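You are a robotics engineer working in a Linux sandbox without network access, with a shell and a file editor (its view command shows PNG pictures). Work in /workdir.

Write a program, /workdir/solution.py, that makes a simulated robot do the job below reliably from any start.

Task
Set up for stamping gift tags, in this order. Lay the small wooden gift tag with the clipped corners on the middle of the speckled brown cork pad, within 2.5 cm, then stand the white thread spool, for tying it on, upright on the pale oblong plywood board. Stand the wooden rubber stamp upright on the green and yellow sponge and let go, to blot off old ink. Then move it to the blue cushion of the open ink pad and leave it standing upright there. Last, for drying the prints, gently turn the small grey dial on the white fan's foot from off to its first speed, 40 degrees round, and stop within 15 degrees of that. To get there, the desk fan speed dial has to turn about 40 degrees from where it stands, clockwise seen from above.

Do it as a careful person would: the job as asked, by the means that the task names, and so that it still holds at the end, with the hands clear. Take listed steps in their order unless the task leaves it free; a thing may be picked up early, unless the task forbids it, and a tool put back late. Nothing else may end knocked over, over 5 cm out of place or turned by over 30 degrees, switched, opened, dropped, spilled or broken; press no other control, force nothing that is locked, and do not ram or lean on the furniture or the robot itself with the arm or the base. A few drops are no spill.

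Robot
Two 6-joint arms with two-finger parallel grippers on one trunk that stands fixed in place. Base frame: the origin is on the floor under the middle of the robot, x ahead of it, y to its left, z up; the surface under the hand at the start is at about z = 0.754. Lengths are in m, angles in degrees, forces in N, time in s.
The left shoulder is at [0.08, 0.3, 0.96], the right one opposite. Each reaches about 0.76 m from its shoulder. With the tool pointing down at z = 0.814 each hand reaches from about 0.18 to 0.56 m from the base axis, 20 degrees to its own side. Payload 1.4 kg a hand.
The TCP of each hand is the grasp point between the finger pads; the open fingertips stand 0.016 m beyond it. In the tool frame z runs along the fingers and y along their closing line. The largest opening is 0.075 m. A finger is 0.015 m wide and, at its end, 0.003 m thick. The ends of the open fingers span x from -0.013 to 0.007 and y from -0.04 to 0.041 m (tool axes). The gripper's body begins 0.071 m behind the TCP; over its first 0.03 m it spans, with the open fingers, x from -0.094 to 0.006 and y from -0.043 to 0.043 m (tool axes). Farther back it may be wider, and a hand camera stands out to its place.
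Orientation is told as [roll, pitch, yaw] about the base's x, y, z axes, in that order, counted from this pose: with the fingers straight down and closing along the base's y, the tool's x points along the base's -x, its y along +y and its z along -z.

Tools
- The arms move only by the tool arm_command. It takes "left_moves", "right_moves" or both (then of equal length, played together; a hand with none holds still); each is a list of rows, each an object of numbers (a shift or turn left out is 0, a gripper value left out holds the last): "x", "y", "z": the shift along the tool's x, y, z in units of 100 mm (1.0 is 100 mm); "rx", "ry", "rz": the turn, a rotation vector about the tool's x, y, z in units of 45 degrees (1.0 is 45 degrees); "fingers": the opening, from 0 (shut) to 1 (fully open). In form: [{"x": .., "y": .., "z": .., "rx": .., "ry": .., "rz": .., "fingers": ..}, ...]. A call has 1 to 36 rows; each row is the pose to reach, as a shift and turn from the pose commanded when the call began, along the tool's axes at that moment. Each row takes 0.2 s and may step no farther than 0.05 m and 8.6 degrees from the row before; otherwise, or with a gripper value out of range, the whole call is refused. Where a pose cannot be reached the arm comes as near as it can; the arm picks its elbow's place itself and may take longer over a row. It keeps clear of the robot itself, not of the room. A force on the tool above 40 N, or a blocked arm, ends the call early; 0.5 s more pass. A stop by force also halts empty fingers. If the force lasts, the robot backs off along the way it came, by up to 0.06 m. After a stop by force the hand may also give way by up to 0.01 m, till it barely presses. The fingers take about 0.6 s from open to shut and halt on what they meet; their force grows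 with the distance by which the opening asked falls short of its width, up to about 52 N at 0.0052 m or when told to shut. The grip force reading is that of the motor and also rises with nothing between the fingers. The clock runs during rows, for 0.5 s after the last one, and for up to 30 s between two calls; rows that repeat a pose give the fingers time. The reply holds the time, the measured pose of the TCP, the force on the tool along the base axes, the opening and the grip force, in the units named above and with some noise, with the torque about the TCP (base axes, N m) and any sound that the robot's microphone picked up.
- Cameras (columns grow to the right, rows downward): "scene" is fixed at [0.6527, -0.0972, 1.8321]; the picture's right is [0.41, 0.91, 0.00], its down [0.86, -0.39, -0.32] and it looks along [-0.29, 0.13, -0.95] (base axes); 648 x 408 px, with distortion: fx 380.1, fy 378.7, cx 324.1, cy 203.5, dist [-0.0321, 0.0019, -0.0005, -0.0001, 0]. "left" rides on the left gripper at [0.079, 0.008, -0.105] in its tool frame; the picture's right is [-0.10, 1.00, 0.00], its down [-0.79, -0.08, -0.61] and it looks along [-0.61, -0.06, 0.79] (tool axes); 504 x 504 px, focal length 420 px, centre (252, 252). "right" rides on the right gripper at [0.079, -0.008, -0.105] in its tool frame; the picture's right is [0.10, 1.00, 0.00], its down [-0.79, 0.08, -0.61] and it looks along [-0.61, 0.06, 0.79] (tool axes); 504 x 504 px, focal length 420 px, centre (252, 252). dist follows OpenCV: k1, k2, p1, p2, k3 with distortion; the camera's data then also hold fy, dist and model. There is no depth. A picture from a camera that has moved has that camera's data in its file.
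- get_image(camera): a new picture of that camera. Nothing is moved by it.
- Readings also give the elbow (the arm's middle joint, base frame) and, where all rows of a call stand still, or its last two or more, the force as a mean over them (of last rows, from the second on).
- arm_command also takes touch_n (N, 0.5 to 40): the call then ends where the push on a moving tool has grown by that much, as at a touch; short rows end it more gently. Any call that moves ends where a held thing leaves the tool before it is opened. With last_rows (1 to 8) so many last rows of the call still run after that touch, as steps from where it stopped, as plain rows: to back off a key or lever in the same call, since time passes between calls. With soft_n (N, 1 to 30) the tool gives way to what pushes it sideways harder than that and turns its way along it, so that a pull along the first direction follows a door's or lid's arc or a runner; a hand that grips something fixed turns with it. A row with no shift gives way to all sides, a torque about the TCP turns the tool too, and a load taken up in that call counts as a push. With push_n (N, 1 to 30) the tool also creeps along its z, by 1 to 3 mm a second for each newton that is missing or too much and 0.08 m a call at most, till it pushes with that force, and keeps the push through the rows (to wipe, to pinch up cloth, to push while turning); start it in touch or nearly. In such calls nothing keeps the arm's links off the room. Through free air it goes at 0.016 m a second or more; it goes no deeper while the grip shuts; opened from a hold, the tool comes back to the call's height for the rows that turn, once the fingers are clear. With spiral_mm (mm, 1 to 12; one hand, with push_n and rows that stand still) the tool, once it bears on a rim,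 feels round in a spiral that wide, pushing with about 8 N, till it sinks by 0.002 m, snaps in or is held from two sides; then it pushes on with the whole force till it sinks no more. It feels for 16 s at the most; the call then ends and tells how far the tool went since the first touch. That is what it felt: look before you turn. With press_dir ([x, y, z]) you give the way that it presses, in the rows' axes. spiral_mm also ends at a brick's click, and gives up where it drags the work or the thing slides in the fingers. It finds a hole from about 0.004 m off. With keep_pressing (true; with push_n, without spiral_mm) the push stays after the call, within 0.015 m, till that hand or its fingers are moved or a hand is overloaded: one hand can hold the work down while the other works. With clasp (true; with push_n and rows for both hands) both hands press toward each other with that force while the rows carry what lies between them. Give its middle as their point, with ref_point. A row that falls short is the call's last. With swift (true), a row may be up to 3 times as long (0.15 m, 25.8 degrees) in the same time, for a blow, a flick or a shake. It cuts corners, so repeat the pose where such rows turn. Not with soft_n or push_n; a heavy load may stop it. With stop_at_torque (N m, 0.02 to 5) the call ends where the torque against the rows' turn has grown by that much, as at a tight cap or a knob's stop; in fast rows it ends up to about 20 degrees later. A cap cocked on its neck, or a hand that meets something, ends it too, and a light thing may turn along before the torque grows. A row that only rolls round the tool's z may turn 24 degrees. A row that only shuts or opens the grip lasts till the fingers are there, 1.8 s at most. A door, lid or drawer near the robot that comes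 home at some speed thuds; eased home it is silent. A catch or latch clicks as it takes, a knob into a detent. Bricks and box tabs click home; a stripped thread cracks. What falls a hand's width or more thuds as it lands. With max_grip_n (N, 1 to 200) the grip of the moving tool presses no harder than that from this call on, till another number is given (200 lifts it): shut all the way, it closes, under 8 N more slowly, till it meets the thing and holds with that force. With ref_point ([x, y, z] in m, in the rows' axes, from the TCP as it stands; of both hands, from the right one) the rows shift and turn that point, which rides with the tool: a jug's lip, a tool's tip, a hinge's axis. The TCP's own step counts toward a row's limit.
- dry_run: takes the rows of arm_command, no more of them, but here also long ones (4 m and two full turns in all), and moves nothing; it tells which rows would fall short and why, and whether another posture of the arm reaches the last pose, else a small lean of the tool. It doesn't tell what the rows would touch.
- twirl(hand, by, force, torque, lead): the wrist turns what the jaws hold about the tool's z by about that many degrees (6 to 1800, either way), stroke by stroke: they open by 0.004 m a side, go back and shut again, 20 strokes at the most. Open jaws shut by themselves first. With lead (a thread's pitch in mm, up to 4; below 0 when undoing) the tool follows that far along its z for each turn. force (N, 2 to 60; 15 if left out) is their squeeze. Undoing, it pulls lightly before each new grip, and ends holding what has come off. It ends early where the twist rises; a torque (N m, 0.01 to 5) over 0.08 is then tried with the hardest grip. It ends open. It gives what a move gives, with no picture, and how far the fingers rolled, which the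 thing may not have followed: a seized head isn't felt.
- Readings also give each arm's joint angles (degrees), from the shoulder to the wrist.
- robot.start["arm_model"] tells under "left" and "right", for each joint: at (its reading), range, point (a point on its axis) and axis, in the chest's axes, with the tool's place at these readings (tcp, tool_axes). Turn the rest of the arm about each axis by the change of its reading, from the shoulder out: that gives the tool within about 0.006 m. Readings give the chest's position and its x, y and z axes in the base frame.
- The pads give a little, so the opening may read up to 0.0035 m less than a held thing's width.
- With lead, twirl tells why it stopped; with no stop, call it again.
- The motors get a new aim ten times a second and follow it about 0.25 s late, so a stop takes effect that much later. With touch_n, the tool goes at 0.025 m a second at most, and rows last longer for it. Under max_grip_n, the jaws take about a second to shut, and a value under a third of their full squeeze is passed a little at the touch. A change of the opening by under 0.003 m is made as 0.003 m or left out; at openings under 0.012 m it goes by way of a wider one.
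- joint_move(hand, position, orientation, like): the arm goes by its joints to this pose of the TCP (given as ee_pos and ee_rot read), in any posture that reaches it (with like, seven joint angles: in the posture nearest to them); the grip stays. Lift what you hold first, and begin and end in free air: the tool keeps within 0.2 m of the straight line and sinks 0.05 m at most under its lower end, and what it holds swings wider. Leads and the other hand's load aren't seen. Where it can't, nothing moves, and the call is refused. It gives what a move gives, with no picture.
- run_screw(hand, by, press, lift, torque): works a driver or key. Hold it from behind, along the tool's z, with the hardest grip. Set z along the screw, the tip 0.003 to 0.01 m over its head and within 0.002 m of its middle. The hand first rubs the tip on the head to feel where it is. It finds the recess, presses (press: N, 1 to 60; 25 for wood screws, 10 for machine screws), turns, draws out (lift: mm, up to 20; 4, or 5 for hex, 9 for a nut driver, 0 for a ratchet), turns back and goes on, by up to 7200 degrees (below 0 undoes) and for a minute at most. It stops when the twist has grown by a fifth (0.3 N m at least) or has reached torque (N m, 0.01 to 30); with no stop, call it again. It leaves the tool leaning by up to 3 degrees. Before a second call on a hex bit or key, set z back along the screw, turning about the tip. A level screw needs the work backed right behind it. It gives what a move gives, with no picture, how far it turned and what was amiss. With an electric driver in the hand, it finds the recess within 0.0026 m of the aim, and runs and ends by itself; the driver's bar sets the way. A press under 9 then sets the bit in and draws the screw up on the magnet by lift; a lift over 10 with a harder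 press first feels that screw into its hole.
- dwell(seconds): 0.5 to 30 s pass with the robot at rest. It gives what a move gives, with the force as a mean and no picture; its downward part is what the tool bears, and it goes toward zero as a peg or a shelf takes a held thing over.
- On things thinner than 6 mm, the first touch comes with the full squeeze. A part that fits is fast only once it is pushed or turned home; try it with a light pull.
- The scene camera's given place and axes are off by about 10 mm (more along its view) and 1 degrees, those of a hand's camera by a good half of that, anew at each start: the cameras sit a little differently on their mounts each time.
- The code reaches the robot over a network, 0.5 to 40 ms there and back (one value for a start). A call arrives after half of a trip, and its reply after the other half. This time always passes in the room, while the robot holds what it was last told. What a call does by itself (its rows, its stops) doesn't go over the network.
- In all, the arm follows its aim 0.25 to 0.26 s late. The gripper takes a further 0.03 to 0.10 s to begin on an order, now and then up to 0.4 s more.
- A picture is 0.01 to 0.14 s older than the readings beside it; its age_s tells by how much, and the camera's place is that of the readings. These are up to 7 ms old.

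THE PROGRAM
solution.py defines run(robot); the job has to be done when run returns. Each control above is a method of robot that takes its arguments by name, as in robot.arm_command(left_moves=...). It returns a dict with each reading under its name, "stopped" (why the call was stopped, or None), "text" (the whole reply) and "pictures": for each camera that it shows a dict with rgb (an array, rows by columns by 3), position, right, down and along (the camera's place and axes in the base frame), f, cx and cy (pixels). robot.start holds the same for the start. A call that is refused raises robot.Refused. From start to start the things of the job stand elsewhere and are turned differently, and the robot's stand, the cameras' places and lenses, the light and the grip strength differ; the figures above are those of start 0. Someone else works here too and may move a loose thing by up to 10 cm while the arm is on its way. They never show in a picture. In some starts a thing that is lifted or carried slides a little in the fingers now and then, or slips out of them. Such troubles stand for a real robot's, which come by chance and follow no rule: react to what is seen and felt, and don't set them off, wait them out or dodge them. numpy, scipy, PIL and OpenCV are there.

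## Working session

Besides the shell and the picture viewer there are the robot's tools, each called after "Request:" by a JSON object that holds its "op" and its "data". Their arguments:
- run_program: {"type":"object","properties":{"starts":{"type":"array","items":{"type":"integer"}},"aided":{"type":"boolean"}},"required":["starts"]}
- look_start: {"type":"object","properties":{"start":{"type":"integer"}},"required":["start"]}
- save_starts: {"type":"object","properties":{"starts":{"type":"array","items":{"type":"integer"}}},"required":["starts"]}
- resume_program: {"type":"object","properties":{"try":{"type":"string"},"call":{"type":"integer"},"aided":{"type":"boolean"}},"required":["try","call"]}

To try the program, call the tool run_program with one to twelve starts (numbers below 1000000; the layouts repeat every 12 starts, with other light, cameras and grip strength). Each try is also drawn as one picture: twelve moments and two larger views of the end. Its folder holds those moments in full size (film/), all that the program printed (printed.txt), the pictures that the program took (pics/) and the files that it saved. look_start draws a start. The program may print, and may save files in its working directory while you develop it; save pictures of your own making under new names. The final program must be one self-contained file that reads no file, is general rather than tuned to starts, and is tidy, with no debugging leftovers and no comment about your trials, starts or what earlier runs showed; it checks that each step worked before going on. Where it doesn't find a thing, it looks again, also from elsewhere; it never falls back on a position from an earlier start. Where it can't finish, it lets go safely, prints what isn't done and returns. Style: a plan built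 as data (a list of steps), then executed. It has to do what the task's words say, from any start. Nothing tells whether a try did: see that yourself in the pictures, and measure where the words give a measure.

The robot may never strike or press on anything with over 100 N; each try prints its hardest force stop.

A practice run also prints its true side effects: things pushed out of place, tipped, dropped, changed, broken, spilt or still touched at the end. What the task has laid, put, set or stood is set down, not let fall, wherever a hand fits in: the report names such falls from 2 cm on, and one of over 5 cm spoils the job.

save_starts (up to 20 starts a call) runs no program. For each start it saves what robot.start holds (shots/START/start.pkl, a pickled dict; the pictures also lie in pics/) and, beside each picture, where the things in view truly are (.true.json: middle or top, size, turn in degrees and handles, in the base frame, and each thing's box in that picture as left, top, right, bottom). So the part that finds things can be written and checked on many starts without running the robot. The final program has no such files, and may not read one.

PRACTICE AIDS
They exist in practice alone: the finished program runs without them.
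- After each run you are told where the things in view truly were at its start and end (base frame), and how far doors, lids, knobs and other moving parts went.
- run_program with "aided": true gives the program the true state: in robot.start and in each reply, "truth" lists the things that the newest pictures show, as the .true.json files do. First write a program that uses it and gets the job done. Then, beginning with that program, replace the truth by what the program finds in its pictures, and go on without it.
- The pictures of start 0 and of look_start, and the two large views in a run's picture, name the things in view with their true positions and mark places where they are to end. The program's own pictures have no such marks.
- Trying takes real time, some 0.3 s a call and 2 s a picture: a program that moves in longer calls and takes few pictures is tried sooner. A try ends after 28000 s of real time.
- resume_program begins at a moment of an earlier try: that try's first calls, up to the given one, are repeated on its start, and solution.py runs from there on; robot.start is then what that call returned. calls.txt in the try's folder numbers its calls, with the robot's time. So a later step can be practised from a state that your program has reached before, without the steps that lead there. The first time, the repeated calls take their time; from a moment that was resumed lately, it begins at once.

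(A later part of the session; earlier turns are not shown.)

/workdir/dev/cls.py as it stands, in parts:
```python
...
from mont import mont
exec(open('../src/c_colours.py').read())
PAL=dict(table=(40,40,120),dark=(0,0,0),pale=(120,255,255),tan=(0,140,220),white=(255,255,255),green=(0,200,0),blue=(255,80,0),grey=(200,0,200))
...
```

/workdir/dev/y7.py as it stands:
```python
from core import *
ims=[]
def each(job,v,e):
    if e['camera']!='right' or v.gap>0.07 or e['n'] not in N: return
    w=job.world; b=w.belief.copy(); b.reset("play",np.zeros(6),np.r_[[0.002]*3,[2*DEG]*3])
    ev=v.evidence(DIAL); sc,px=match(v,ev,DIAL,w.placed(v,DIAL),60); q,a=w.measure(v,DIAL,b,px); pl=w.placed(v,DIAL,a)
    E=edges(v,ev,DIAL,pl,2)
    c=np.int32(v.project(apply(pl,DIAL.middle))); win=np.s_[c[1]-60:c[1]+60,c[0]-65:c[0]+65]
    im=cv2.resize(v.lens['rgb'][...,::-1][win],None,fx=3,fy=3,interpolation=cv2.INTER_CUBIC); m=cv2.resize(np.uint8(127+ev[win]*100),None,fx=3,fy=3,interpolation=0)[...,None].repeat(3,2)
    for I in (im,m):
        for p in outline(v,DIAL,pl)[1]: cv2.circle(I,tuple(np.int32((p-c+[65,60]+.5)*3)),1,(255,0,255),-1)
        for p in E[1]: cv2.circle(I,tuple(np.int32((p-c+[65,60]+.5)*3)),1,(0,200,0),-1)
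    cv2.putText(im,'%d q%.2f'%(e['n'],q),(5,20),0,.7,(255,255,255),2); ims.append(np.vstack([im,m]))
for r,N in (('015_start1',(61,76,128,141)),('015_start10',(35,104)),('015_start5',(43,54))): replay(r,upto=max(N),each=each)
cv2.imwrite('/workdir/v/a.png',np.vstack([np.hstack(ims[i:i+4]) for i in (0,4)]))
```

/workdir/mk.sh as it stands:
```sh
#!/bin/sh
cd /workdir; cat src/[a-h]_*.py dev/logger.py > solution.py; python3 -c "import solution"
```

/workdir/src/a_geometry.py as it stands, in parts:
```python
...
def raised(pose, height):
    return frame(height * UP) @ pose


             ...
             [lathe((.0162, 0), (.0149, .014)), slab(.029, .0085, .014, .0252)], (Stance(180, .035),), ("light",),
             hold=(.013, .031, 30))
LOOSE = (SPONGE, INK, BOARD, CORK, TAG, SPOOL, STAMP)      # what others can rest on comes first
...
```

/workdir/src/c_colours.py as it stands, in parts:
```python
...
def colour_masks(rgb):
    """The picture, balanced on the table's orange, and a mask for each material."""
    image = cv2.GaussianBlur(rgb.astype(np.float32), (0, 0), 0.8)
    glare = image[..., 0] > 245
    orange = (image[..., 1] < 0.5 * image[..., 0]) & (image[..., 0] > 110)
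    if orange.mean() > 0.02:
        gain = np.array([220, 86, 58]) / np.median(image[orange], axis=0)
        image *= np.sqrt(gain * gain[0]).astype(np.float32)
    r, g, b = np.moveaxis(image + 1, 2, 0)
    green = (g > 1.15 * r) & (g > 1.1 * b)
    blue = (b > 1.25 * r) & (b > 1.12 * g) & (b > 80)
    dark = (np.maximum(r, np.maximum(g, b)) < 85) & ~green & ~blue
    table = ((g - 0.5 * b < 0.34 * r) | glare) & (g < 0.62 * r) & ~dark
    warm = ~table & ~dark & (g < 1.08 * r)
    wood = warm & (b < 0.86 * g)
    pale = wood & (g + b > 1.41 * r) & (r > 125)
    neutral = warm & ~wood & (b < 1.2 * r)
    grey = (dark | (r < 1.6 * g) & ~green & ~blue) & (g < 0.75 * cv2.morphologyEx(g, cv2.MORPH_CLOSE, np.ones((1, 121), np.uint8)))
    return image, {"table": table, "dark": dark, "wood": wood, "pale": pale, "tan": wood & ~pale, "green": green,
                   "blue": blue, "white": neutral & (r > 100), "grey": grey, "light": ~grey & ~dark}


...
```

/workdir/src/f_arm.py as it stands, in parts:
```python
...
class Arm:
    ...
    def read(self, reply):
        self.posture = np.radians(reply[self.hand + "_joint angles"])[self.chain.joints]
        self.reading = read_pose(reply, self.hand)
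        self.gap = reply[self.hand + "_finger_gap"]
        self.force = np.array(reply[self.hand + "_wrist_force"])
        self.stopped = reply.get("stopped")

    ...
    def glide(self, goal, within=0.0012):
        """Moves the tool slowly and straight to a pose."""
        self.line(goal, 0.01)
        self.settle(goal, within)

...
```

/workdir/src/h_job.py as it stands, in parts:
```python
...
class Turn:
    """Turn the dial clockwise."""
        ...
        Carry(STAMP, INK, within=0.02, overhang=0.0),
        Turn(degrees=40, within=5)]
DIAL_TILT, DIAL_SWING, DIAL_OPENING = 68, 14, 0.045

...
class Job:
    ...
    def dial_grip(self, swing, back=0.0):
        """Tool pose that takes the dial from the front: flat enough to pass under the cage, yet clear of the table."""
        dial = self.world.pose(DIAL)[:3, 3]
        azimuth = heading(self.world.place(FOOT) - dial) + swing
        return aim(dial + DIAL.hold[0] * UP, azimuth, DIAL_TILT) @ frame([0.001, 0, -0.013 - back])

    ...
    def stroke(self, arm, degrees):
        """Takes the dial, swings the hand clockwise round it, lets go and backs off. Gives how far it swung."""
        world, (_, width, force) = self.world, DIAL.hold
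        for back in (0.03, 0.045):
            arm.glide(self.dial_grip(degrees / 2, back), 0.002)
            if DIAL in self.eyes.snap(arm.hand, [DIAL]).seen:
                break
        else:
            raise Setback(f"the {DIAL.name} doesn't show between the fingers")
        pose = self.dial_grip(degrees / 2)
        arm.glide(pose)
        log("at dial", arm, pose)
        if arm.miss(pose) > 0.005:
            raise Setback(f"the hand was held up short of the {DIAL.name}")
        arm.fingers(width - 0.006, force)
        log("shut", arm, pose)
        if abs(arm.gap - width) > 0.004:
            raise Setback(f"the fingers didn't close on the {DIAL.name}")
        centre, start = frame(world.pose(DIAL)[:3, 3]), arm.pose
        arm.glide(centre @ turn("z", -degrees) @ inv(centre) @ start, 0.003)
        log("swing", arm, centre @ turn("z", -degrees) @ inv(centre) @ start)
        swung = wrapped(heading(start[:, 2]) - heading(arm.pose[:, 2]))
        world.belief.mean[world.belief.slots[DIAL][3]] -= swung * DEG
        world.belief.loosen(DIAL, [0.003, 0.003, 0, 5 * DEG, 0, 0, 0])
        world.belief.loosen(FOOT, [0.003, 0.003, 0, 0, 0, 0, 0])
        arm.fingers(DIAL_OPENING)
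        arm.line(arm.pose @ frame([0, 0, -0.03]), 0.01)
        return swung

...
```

```bash
cd /workdir/dev && sed -i "s/for r,N in ((.*)): replay/for r,N in (('017_start10',(35,48,61)),('017_start1',(37,52,65)),('017_start6',(36,51))): replay/" y7.py && sed -i "s/    E=edges(v,ev,DIAL,pl,2)/    E=edges(v,ev,DIAL,pl,2); print(e['n'],sc,q,px-v.project(apply(w.placed(v,DIAL),DIAL.middle)),a['play'][3:]\/DEG,w.measure(v,DIAL,w.belief.copy(),px)[0],len(E[0]),E[3:])/" y7.py && python3 y7.py
```

```text
35 0.7753891944885254 0.5963302752293578 [ 2.0343 18.3091] [-0.5405 -1.5793  0.754 ] 0.643671738094414 66 (np.int64(113), 115)
48 0.744346559047699 0.4956521739130435 [ 0.     26.5241] [ 1.1233  3.5022 -1.9246] 0.5162443377767165 73 (np.int64(112), 115)
61 0.7773345112800598 0.5675675675675675 [ 0.     22.4279] [-0.5667 -1.3583  0.8   ] 0.6113953930881337 67 (np.int64(113), 115)
37 0.9263989329338074 0.8558558558558559 [0. 0.] [ 0.0508  0.9561 -0.2061] 0.9 105 (np.int64(111), 112)
52 0.9400058388710022 0.9745762711864406 [0. 0.] [ 0.4248 -0.3162  0.2723] 0.957983193277311 116 (np.int64(118), 120)
65 0.8814208507537842 0.8660714285714286 [0. 0.] [-0.1425 -0.3974  0.2966] 0.8660714285714286 102 (np.int64(112), 114)
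36 0.8474868535995483 0.8529411764705882 [1.8115 0.    ] [-0.419   1.9869  0.0758] 0.8514851485148515 97 (np.int64(103), 104)
51 0.85973060131073 0.7321428571428571 [0. 0.] [-0.011   0.6814 -0.12  ] 0.7280701754385965 98 (np.int64(113), 114)
```

View /workdir/v/a.png

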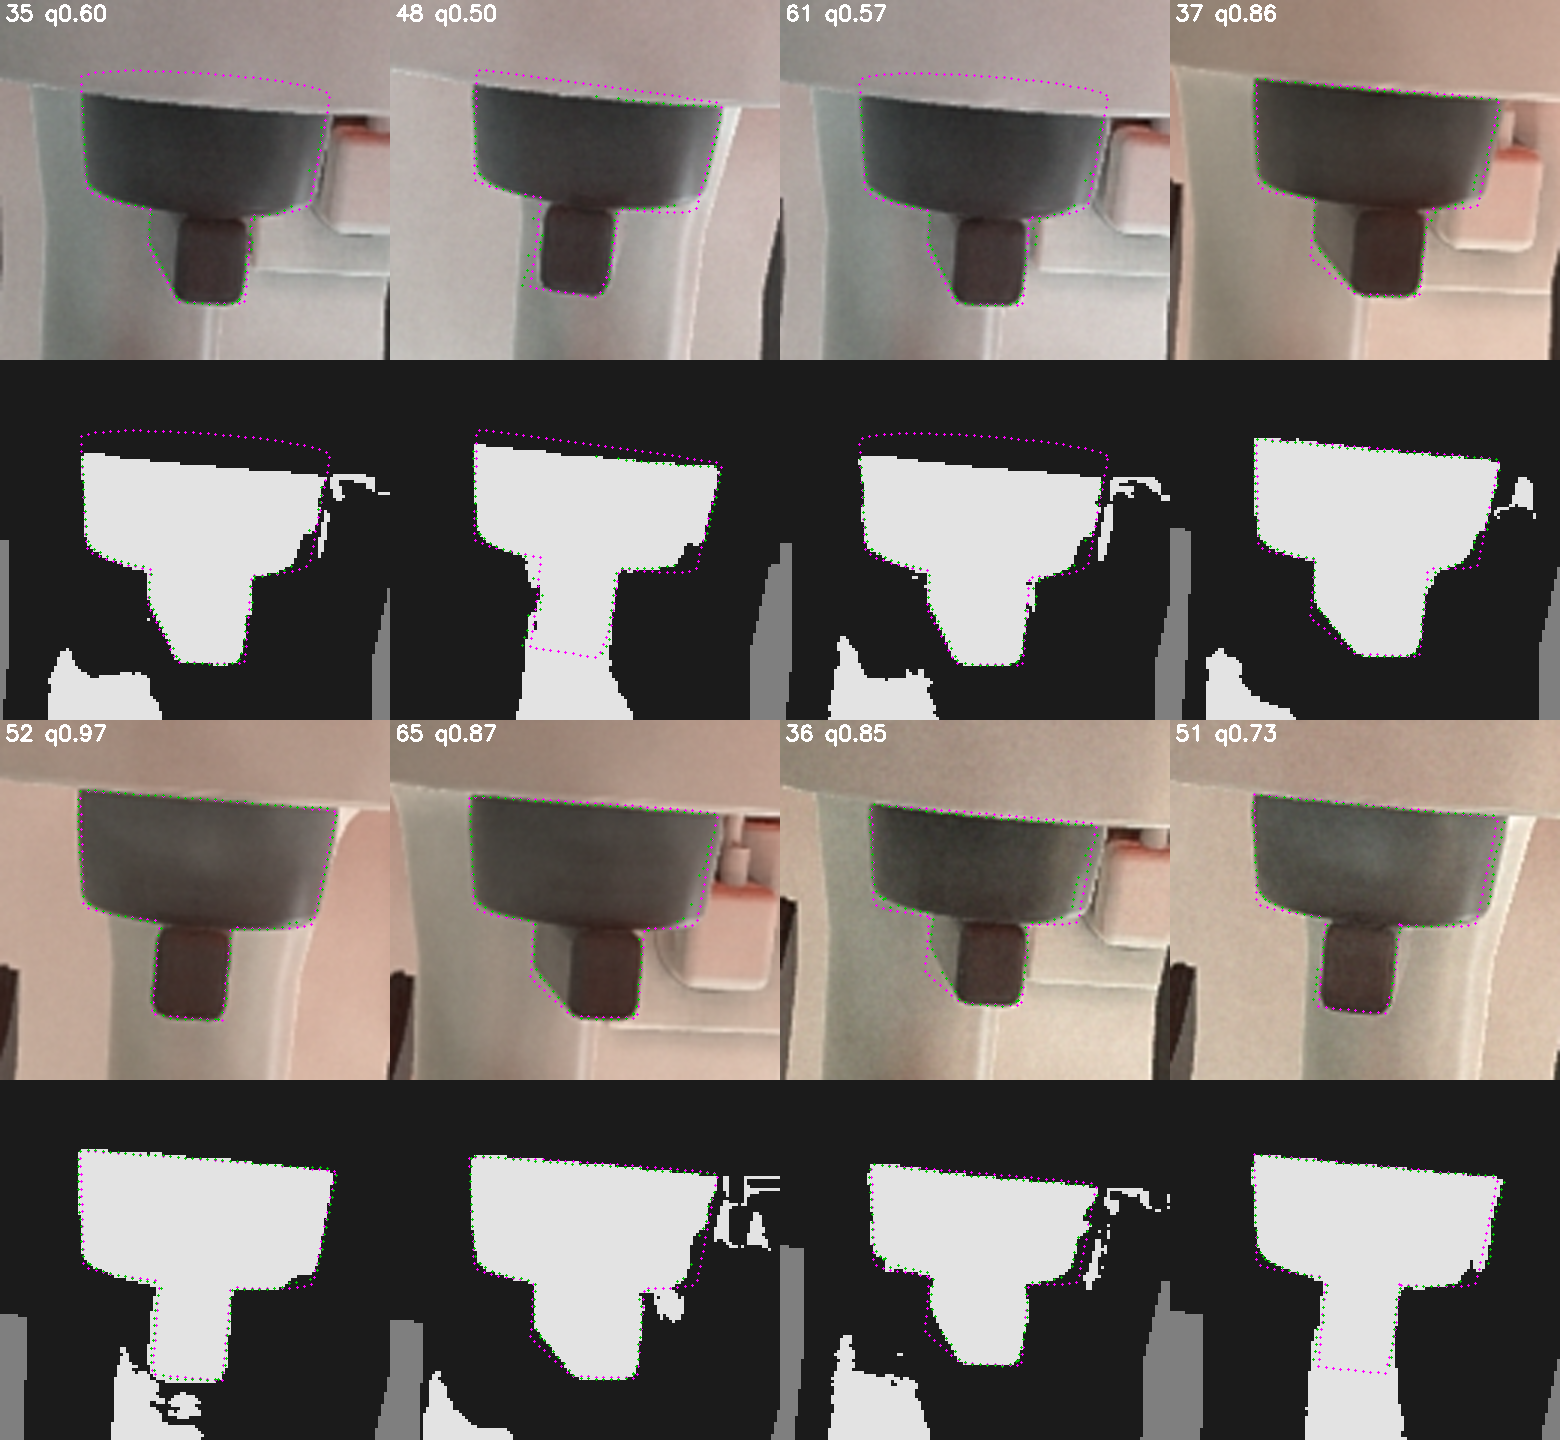

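```bash
cd /workdir && python3 - <<'EOF'
p='src/c_colours.py'; s=open(p).read()
s=s.replace('''(g < 0.75 * cv2''','''(g < 0.72 * cv2''')
open(p,'w').write(s)
p='src/h_job.py'; s=open(p).read()
s=s.replace('''        for back in (0.03, 0.045):
            arm.glide(self.dial_grip(degrees / 2, back), 0.002)
''','''        for back, rise in ((0.045, 0.012), (0.06, 0.02)):
            arm.glide(raised(self.dial_grip(degrees / 2, back), rise), 0.002)
''')
s=s.replace('''        pose = self.dial_grip(degrees / 2)
        arm.glide(pose)
''','''        pose = self.dial_grip(degrees / 2)
        arm.glide(self.dial_grip(degrees / 2, 0.012), 0.002)
        arm.glide(pose, 0.0015)
''')
s=s.replace("Turn(degrees=40, within=5)","Turn(degrees=45, within=4)")
s=s.replace("DIAL_TILT, DIAL_SWING, DIAL_OPENING = 68, 14, 0.045","DIAL_TILT, DIAL_SWING, DIAL_OPENING = 68, 15, 0.045")
open(p,'w').write(s)
p='src/a_geometry.py'; s=open(p).read()
s=s.replace("hold=(.013, .031, 30))","hold=(.0125, .031, 30))")
open(p,'w').write(s)
EOF
grep -h "vanes turns" runs/010*/printed.txt runs/011*/printed.txt | head; sh mk.sh
```

```text
(no output)
```

Request:
{"op": "run_program", "data": {"starts": [3,6,7,10], "aided": true}}

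```text
start 3: the program ran to its end; ended at 348 s after 209 calls; force stops 0; side effects: none; picture: runs/018_start3/film.png
truly, at the start (base frame, m): plywood gift tag middle [0.411, 0.097, 0.762], turned -90.0 degrees; cork pad middle [0.45, 0.293, 0.769], turned 51.0 degrees; thread spool middle [0.355, 0.298, 0.781], turned -55.0 degrees; plywood base board middle [0.636, 0.356, 0.764], turned 86.0 degrees; rubber stamp middle [0.338, -0.234, 0.799], turned -175.0 degrees; sponge middle [0.236, -0.067, 0.776]; ink top [0.55, 0.124, 0.774], turned -91.0 degrees; desk fan speed dial middle [0.665, -0.18, 0.807], turned to 0.0 degrees (shut 0.0, open 120.0); ice-cream stick middle [0.519, 0.455, 0.806], turned -65.0 degrees; rough wood block middle [0.512, 0.478, 0.782], turned -77.0 degrees; ink pad middle [0.586, 0.123, 0.768], turned -91.0 degrees; hot glue gun middle [0.515, -0.054, 0.81], turned 142.0 degrees; desk fan vanes middle [0.693, -0.18, 1.025], turned to 0.0 degrees (shut 0.0, open 180.0); desk fan middle [0.735, -0.18, 0.959], turned -90.0 degrees; marker pen middle [0.745, 0.29, 0.769], turned -104.0 degrees; art brush middle [0.68, -0.56, 0.865], turned -80.0 degrees
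truly, at the end (base frame, m): plywood gift tag middle [0.45, 0.296, 0.78], turned 51.0 degrees; cork pad middle [0.45, 0.293, 0.769], turned 51.0 degrees; thread spool middle [0.64, 0.358, 0.79], turned 11.0 degrees; plywood base board middle [0.635, 0.356, 0.764], turned 86.0 degrees; rubber stamp middle [0.551, 0.124, 0.813], turned 88.0 degrees; sponge middle [0.236, -0.067, 0.776]; ink top [0.55, 0.124, 0.774], turned -91.0 degrees; desk fan speed dial middle [0.665, -0.18, 0.807], turned to 44.6 degrees (shut 0.0, open 120.0); rough wood block middle [0.512, 0.478, 0.782], turned -77.0 degrees; ice-cream stick middle [0.519, 0.455, 0.806], turned -65.0 degrees; art brush middle [0.68, -0.56, 0.865], turned -80.0 degrees
truly, parts that move: desk fan speed dial turns from 0 (shut) to 120 (open) degrees: 0 at the start, 0 to 44.6 on the way, 44.6 at the end; desk fan vanes turns from 0 (shut) to 180 (open) degrees: 0 at the start, 0 to 43535.1 on the way, 43535.1 at the end; glue gun switch slides from 0 (shut) to 8 (open) mm: 0 at the start, 0 to 0 on the way, 0 at the end; glue gun trigger slides from 0 (shut) to 12 (open) mm: -0 at the start, -0 to -0 on the way, -0 at the end
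Done: put the gift tag on the cork pad.
Done: put the thread spool on the plywood board.
Done: put the rubber stamp on the sponge.
Done: put the rubber stamp on the ink cushion.
Done: turn the speed dial by 45 degrees.

start 6: the program ran to its end; ended at 356 s after 216 calls; force stops 0; side effects: none; picture: runs/018_start6/film.png
truly, at the start (base frame, m): plywood gift tag middle [0.406, 0.052, 0.762], turned -90.0 degrees; cork pad middle [0.417, 0.272, 0.769], turned -149.0 degrees; thread spool middle [0.375, 0.179, 0.781], turned 91.0 degrees; plywood base board middle [0.63, 0.251, 0.764], turned 92.0 degrees; rubber stamp middle [0.31, -0.153, 0.799], turned 66.0 degrees; sponge middle [0.26, -0.01, 0.776]; ink top [0.558, 0.031, 0.774], turned -8.0 degrees; desk fan speed dial middle [0.665, -0.23, 0.807], turned to 0.0 degrees (shut 0.0, open 120.0); ice-cream stick middle [0.519, 0.405, 0.806], turned -65.0 degrees; drawing pin middle [0.516, 0.44, 0.81], turned -70.0 degrees; rough wood block middle [0.512, 0.428, 0.782], turned -77.0 degrees; hot glue gun middle [0.515, -0.104, 0.81], turned 142.0 degrees; glue gun trigger middle [0.521, -0.108, 0.799], slid to -0.0 (shut 0.0, open 0.012); ink pad middle [0.563, 0.067, 0.768], turned -8.0 degrees; desk fan vanes middle [0.693, -0.23, 1.025], turned to 0.0 degrees (shut 0.0, open 180.0); desk fan middle [0.735, -0.23, 0.959], turned -90.0 degrees
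truly, at the end (base frame, m): plywood gift tag middle [0.416, 0.277, 0.78], turned 30.0 degrees; cork pad middle [0.416, 0.274, 0.769], turned -150.0 degrees; thread spool middle [0.636, 0.251, 0.79], turned 20.0 degrees; plywood base board middle [0.63, 0.251, 0.764], turned 92.0 degrees; rubber stamp middle [0.56, 0.033, 0.813], turned -6.0 degrees; sponge middle [0.26, -0.01, 0.776]; ink top [0.558, 0.031, 0.774], turned -8.0 degrees; desk fan speed dial middle [0.665, -0.23, 0.807], turned to 43.6 degrees (shut 0.0, open 120.0); rough wood block middle [0.512, 0.428, 0.782], turned -77.0 degrees; ice-cream stick middle [0.519, 0.405, 0.806], turned -65.0 degrees; chequered paper vanes middle [0.53, 0.815, 0.769], its own corners [[0.421, 0.866, 0.765], [0.479, 0.706, 0.764], [0.536, 0.812, 0.765], [0.581, 0.924, 0.764]], 79% lying open; chequered pinwheel hub middle [0.53, 0.815, 0.763], turned to 0.0 degrees (shut 0.0, open 360.0); art brush middle [0.68, -0.61, 0.865], turned -80.0 degrees
truly, parts that move: desk fan speed dial turns from 0 (shut) to 120 (open) degrees: 0 at the start, 0 to 43.6 on the way, 43.6 at the end; glue gun trigger slides from 0 (shut) to 12 (open) mm: -0 at the start, -0 to -0 on the way, -0 at the end; desk fan vanes turns from 0 (shut) to 180 (open) degrees: 0 at the start, 0 to 47780.2 on the way, 47780.2 at the end; chequered pinwheel hub turns from 0 (shut) to 360 (open) degrees: 0 at the start, 0 to 0 on the way, 0 at the end; glue gun switch slides from 0 (shut) to 8 (open) mm: 0 at the start, 0 to 0 on the way, 0 at the end
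Done: put the gift tag on the cork pad.
Done: put the thread spool on the plywood board.
Done: put the rubber stamp on the sponge.
Done: put the rubber stamp on the ink cushion.
Done: turn the speed dial by 45 degrees.

start 7: the program ran to its end; ended at 345 s after 206 calls; force stops 0; side effects: none; picture: runs/018_start7/film.png
truly, at the start (base frame, m): plywood gift tag middle [0.408, 0.111, 0.762], turned -90.0 degrees; cork pad middle [0.495, 0.305, 0.769], turned -97.0 degrees; thread spool middle [0.375, 0.249, 0.781], turned 153.0 degrees; plywood base board middle [0.64, 0.301, 0.764], turned 2.0 degrees; rubber stamp middle [0.362, -0.235, 0.799], turned -49.0 degrees; sponge middle [0.29, -0.021, 0.776]; ink top [0.522, 0.108, 0.774], turned -1.0 degrees; desk fan speed dial middle [0.665, -0.18, 0.807], turned to 0.0 degrees (shut 0.0, open 120.0); ice-cream stick middle [0.519, 0.455, 0.806], turned -65.0 degrees; rough wood block middle [0.512, 0.478, 0.782], turned -77.0 degrees; ink pad middle [0.523, 0.144, 0.768], turned -1.0 degrees; hot glue gun middle [0.515, -0.054, 0.81], turned 142.0 degrees; desk fan vanes middle [0.693, -0.18, 1.025], turned to 0.0 degrees (shut 0.0, open 180.0); desk fan middle [0.735, -0.18, 0.959], turned -90.0 degrees; marker pen middle [0.745, 0.29, 0.769], turned -104.0 degrees; art brush middle [0.68, -0.56, 0.865], turned -80.0 degrees
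truly, at the end (base frame, m): plywood gift tag middle [0.492, 0.306, 0.78], turned -97.0 degrees; cork pad middle [0.494, 0.306, 0.769], turned -97.0 degrees; thread spool middle [0.641, 0.303, 0.79], turned -124.0 degrees; plywood base board middle [0.64, 0.301, 0.764], turned 2.0 degrees; rubber stamp middle [0.522, 0.106, 0.813], turned 179.0 degrees; sponge middle [0.29, -0.021, 0.776]; desk fan speed dial middle [0.665, -0.18, 0.807], turned to 44.0 degrees (shut 0.0, open 120.0); ice-cream stick middle [0.519, 0.455, 0.806], turned -65.0 degrees; rough wood block middle [0.512, 0.478, 0.782], turned -77.0 degrees; art brush middle [0.68, -0.56, 0.865], turned -80.0 degrees; chequered paper vanes middle [0.53, 0.865, 0.769], its own corners [[0.421, 0.916, 0.765], [0.479, 0.756, 0.764], [0.536, 0.862, 0.765], [0.581, 0.974, 0.764]], 79% lying open; chequered pinwheel hub middle [0.53, 0.865, 0.763], turned to 0.0 degrees (shut 0.0, open 360.0)
truly, parts that move: desk fan speed dial turns from 0 (shut) to 120 (open) degrees: 0 at the start, 0 to 44 on the way, 44 at the end; desk fan vanes turns from 0 (shut) to 180 (open) degrees: 0 at the start, 0 to 41311.3 on the way, 41311.3 at the end; glue gun trigger slides from 0 (shut) to 12 (open) mm: -0 at the start, -0 to -0 on the way, -0 at the end; glue gun switch slides from 0 (shut) to 8 (open) mm: 0 at the start, 0 to 0 on the way, 0 at the end; chequered pinwheel hub turns from 0 (shut) to 360 (open) degrees: 0 at the start, 0 to 0 on the way, 0 at the end
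Done: put the gift tag on the cork pad.
Done: put the thread spool on the plywood board.
Done: put the rubber stamp on the sponge.
Done: put the rubber stamp on the ink cushion.
Done: turn the speed dial by 45 degrees.
Done: put the thread spool on the plywood board.

start 10: the program ran to its end; ended at 336 s after 200 calls; force stops 0; side effects: none; picture: runs/018_start10/film.png
truly, at the start (base frame, m): plywood gift tag middle [0.507, 0.093, 0.762], turned -90.0 degrees; cork pad middle [0.478, 0.26, 0.769], turned 125.0 degrees; thread spool middle [0.28, 0.125, 0.781], turned 34.0 degrees; plywood base board middle [0.662, 0.262, 0.764], turned 160.0 degrees; rubber stamp middle [0.338, -0.194, 0.799], turned 85.0 degrees; sponge middle [0.307, -0.036, 0.776]; ink top [0.754, 0.079, 0.778], turned 71.0 degrees; desk fan speed dial middle [0.715, -0.23, 0.807], turned to 0.0 degrees (shut 0.0, open 120.0); rough wood block middle [0.562, 0.428, 0.782], turned -77.0 degrees; hot glue gun middle [0.563, -0.089, 0.81], turned 162.0 degrees; glue gun trigger middle [0.569, -0.091, 0.799], slid to -0.0 (shut 0.0, open 0.012); desk fan vanes middle [0.743, -0.23, 1.025], turned to 0.0 degrees (shut 0.0, open 180.0); desk fan middle [0.785, -0.23, 0.959], turned -90.0 degrees; ink pad middle [0.72, 0.09, 0.772], turned 71.0 degrees; marker pen middle [0.795, 0.24, 0.769], turned -104.0 degrees
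truly, at the end (base frame, m): plywood gift tag middle [0.478, 0.26, 0.78], turned -55.0 degrees; cork pad middle [0.478, 0.26, 0.769], turned 125.0 degrees; thread spool middle [0.666, 0.261, 0.79], turned 163.0 degrees; plywood base board middle [0.662, 0.262, 0.764], turned 160.0 degrees; rubber stamp middle [0.754, 0.08, 0.817], turned 72.0 degrees; sponge middle [0.307, -0.036, 0.776]; ink top [0.756, 0.078, 0.778], turned 70.0 degrees; desk fan speed dial middle [0.715, -0.23, 0.807], turned to 42.9 degrees (shut 0.0, open 120.0); rough wood block middle [0.562, 0.428, 0.782], turned -77.0 degrees; ice-cream stick middle [0.569, 0.405, 0.806], turned -65.0 degrees; chequered paper vanes middle [0.58, 0.815, 0.769], its own corners [[0.471, 0.866, 0.765], [0.529, 0.706, 0.764], [0.586, 0.812, 0.765], [0.631, 0.924, 0.764]], 79% lying open
truly, parts that move: desk fan speed dial turns from 0 (shut) to 120 (open) degrees: 0 at the start, 0 to 42.9 on the way, 42.9 at the end; glue gun trigger slides from 0 (shut) to 12 (open) mm: -0 at the start, -0 to -0 on the way, -0 at the end; desk fan vanes turns from 0 (shut) to 180 (open) degrees: 0 at the start, 0 to 47274.9 on the way, 47274.9 at the end; glue gun switch slides from 0 (shut) to 8 (open) mm: 0 at the start, 0 to 0 on the way, 0 at the end
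Done: put the gift tag on the cork pad.
Done: put the thread spool on the plywood board.
Done: put the rubber stamp on the sponge.
Done: put the rubber stamp on the ink cushion.
Done: turn the speed dial by 45 degrees.
```

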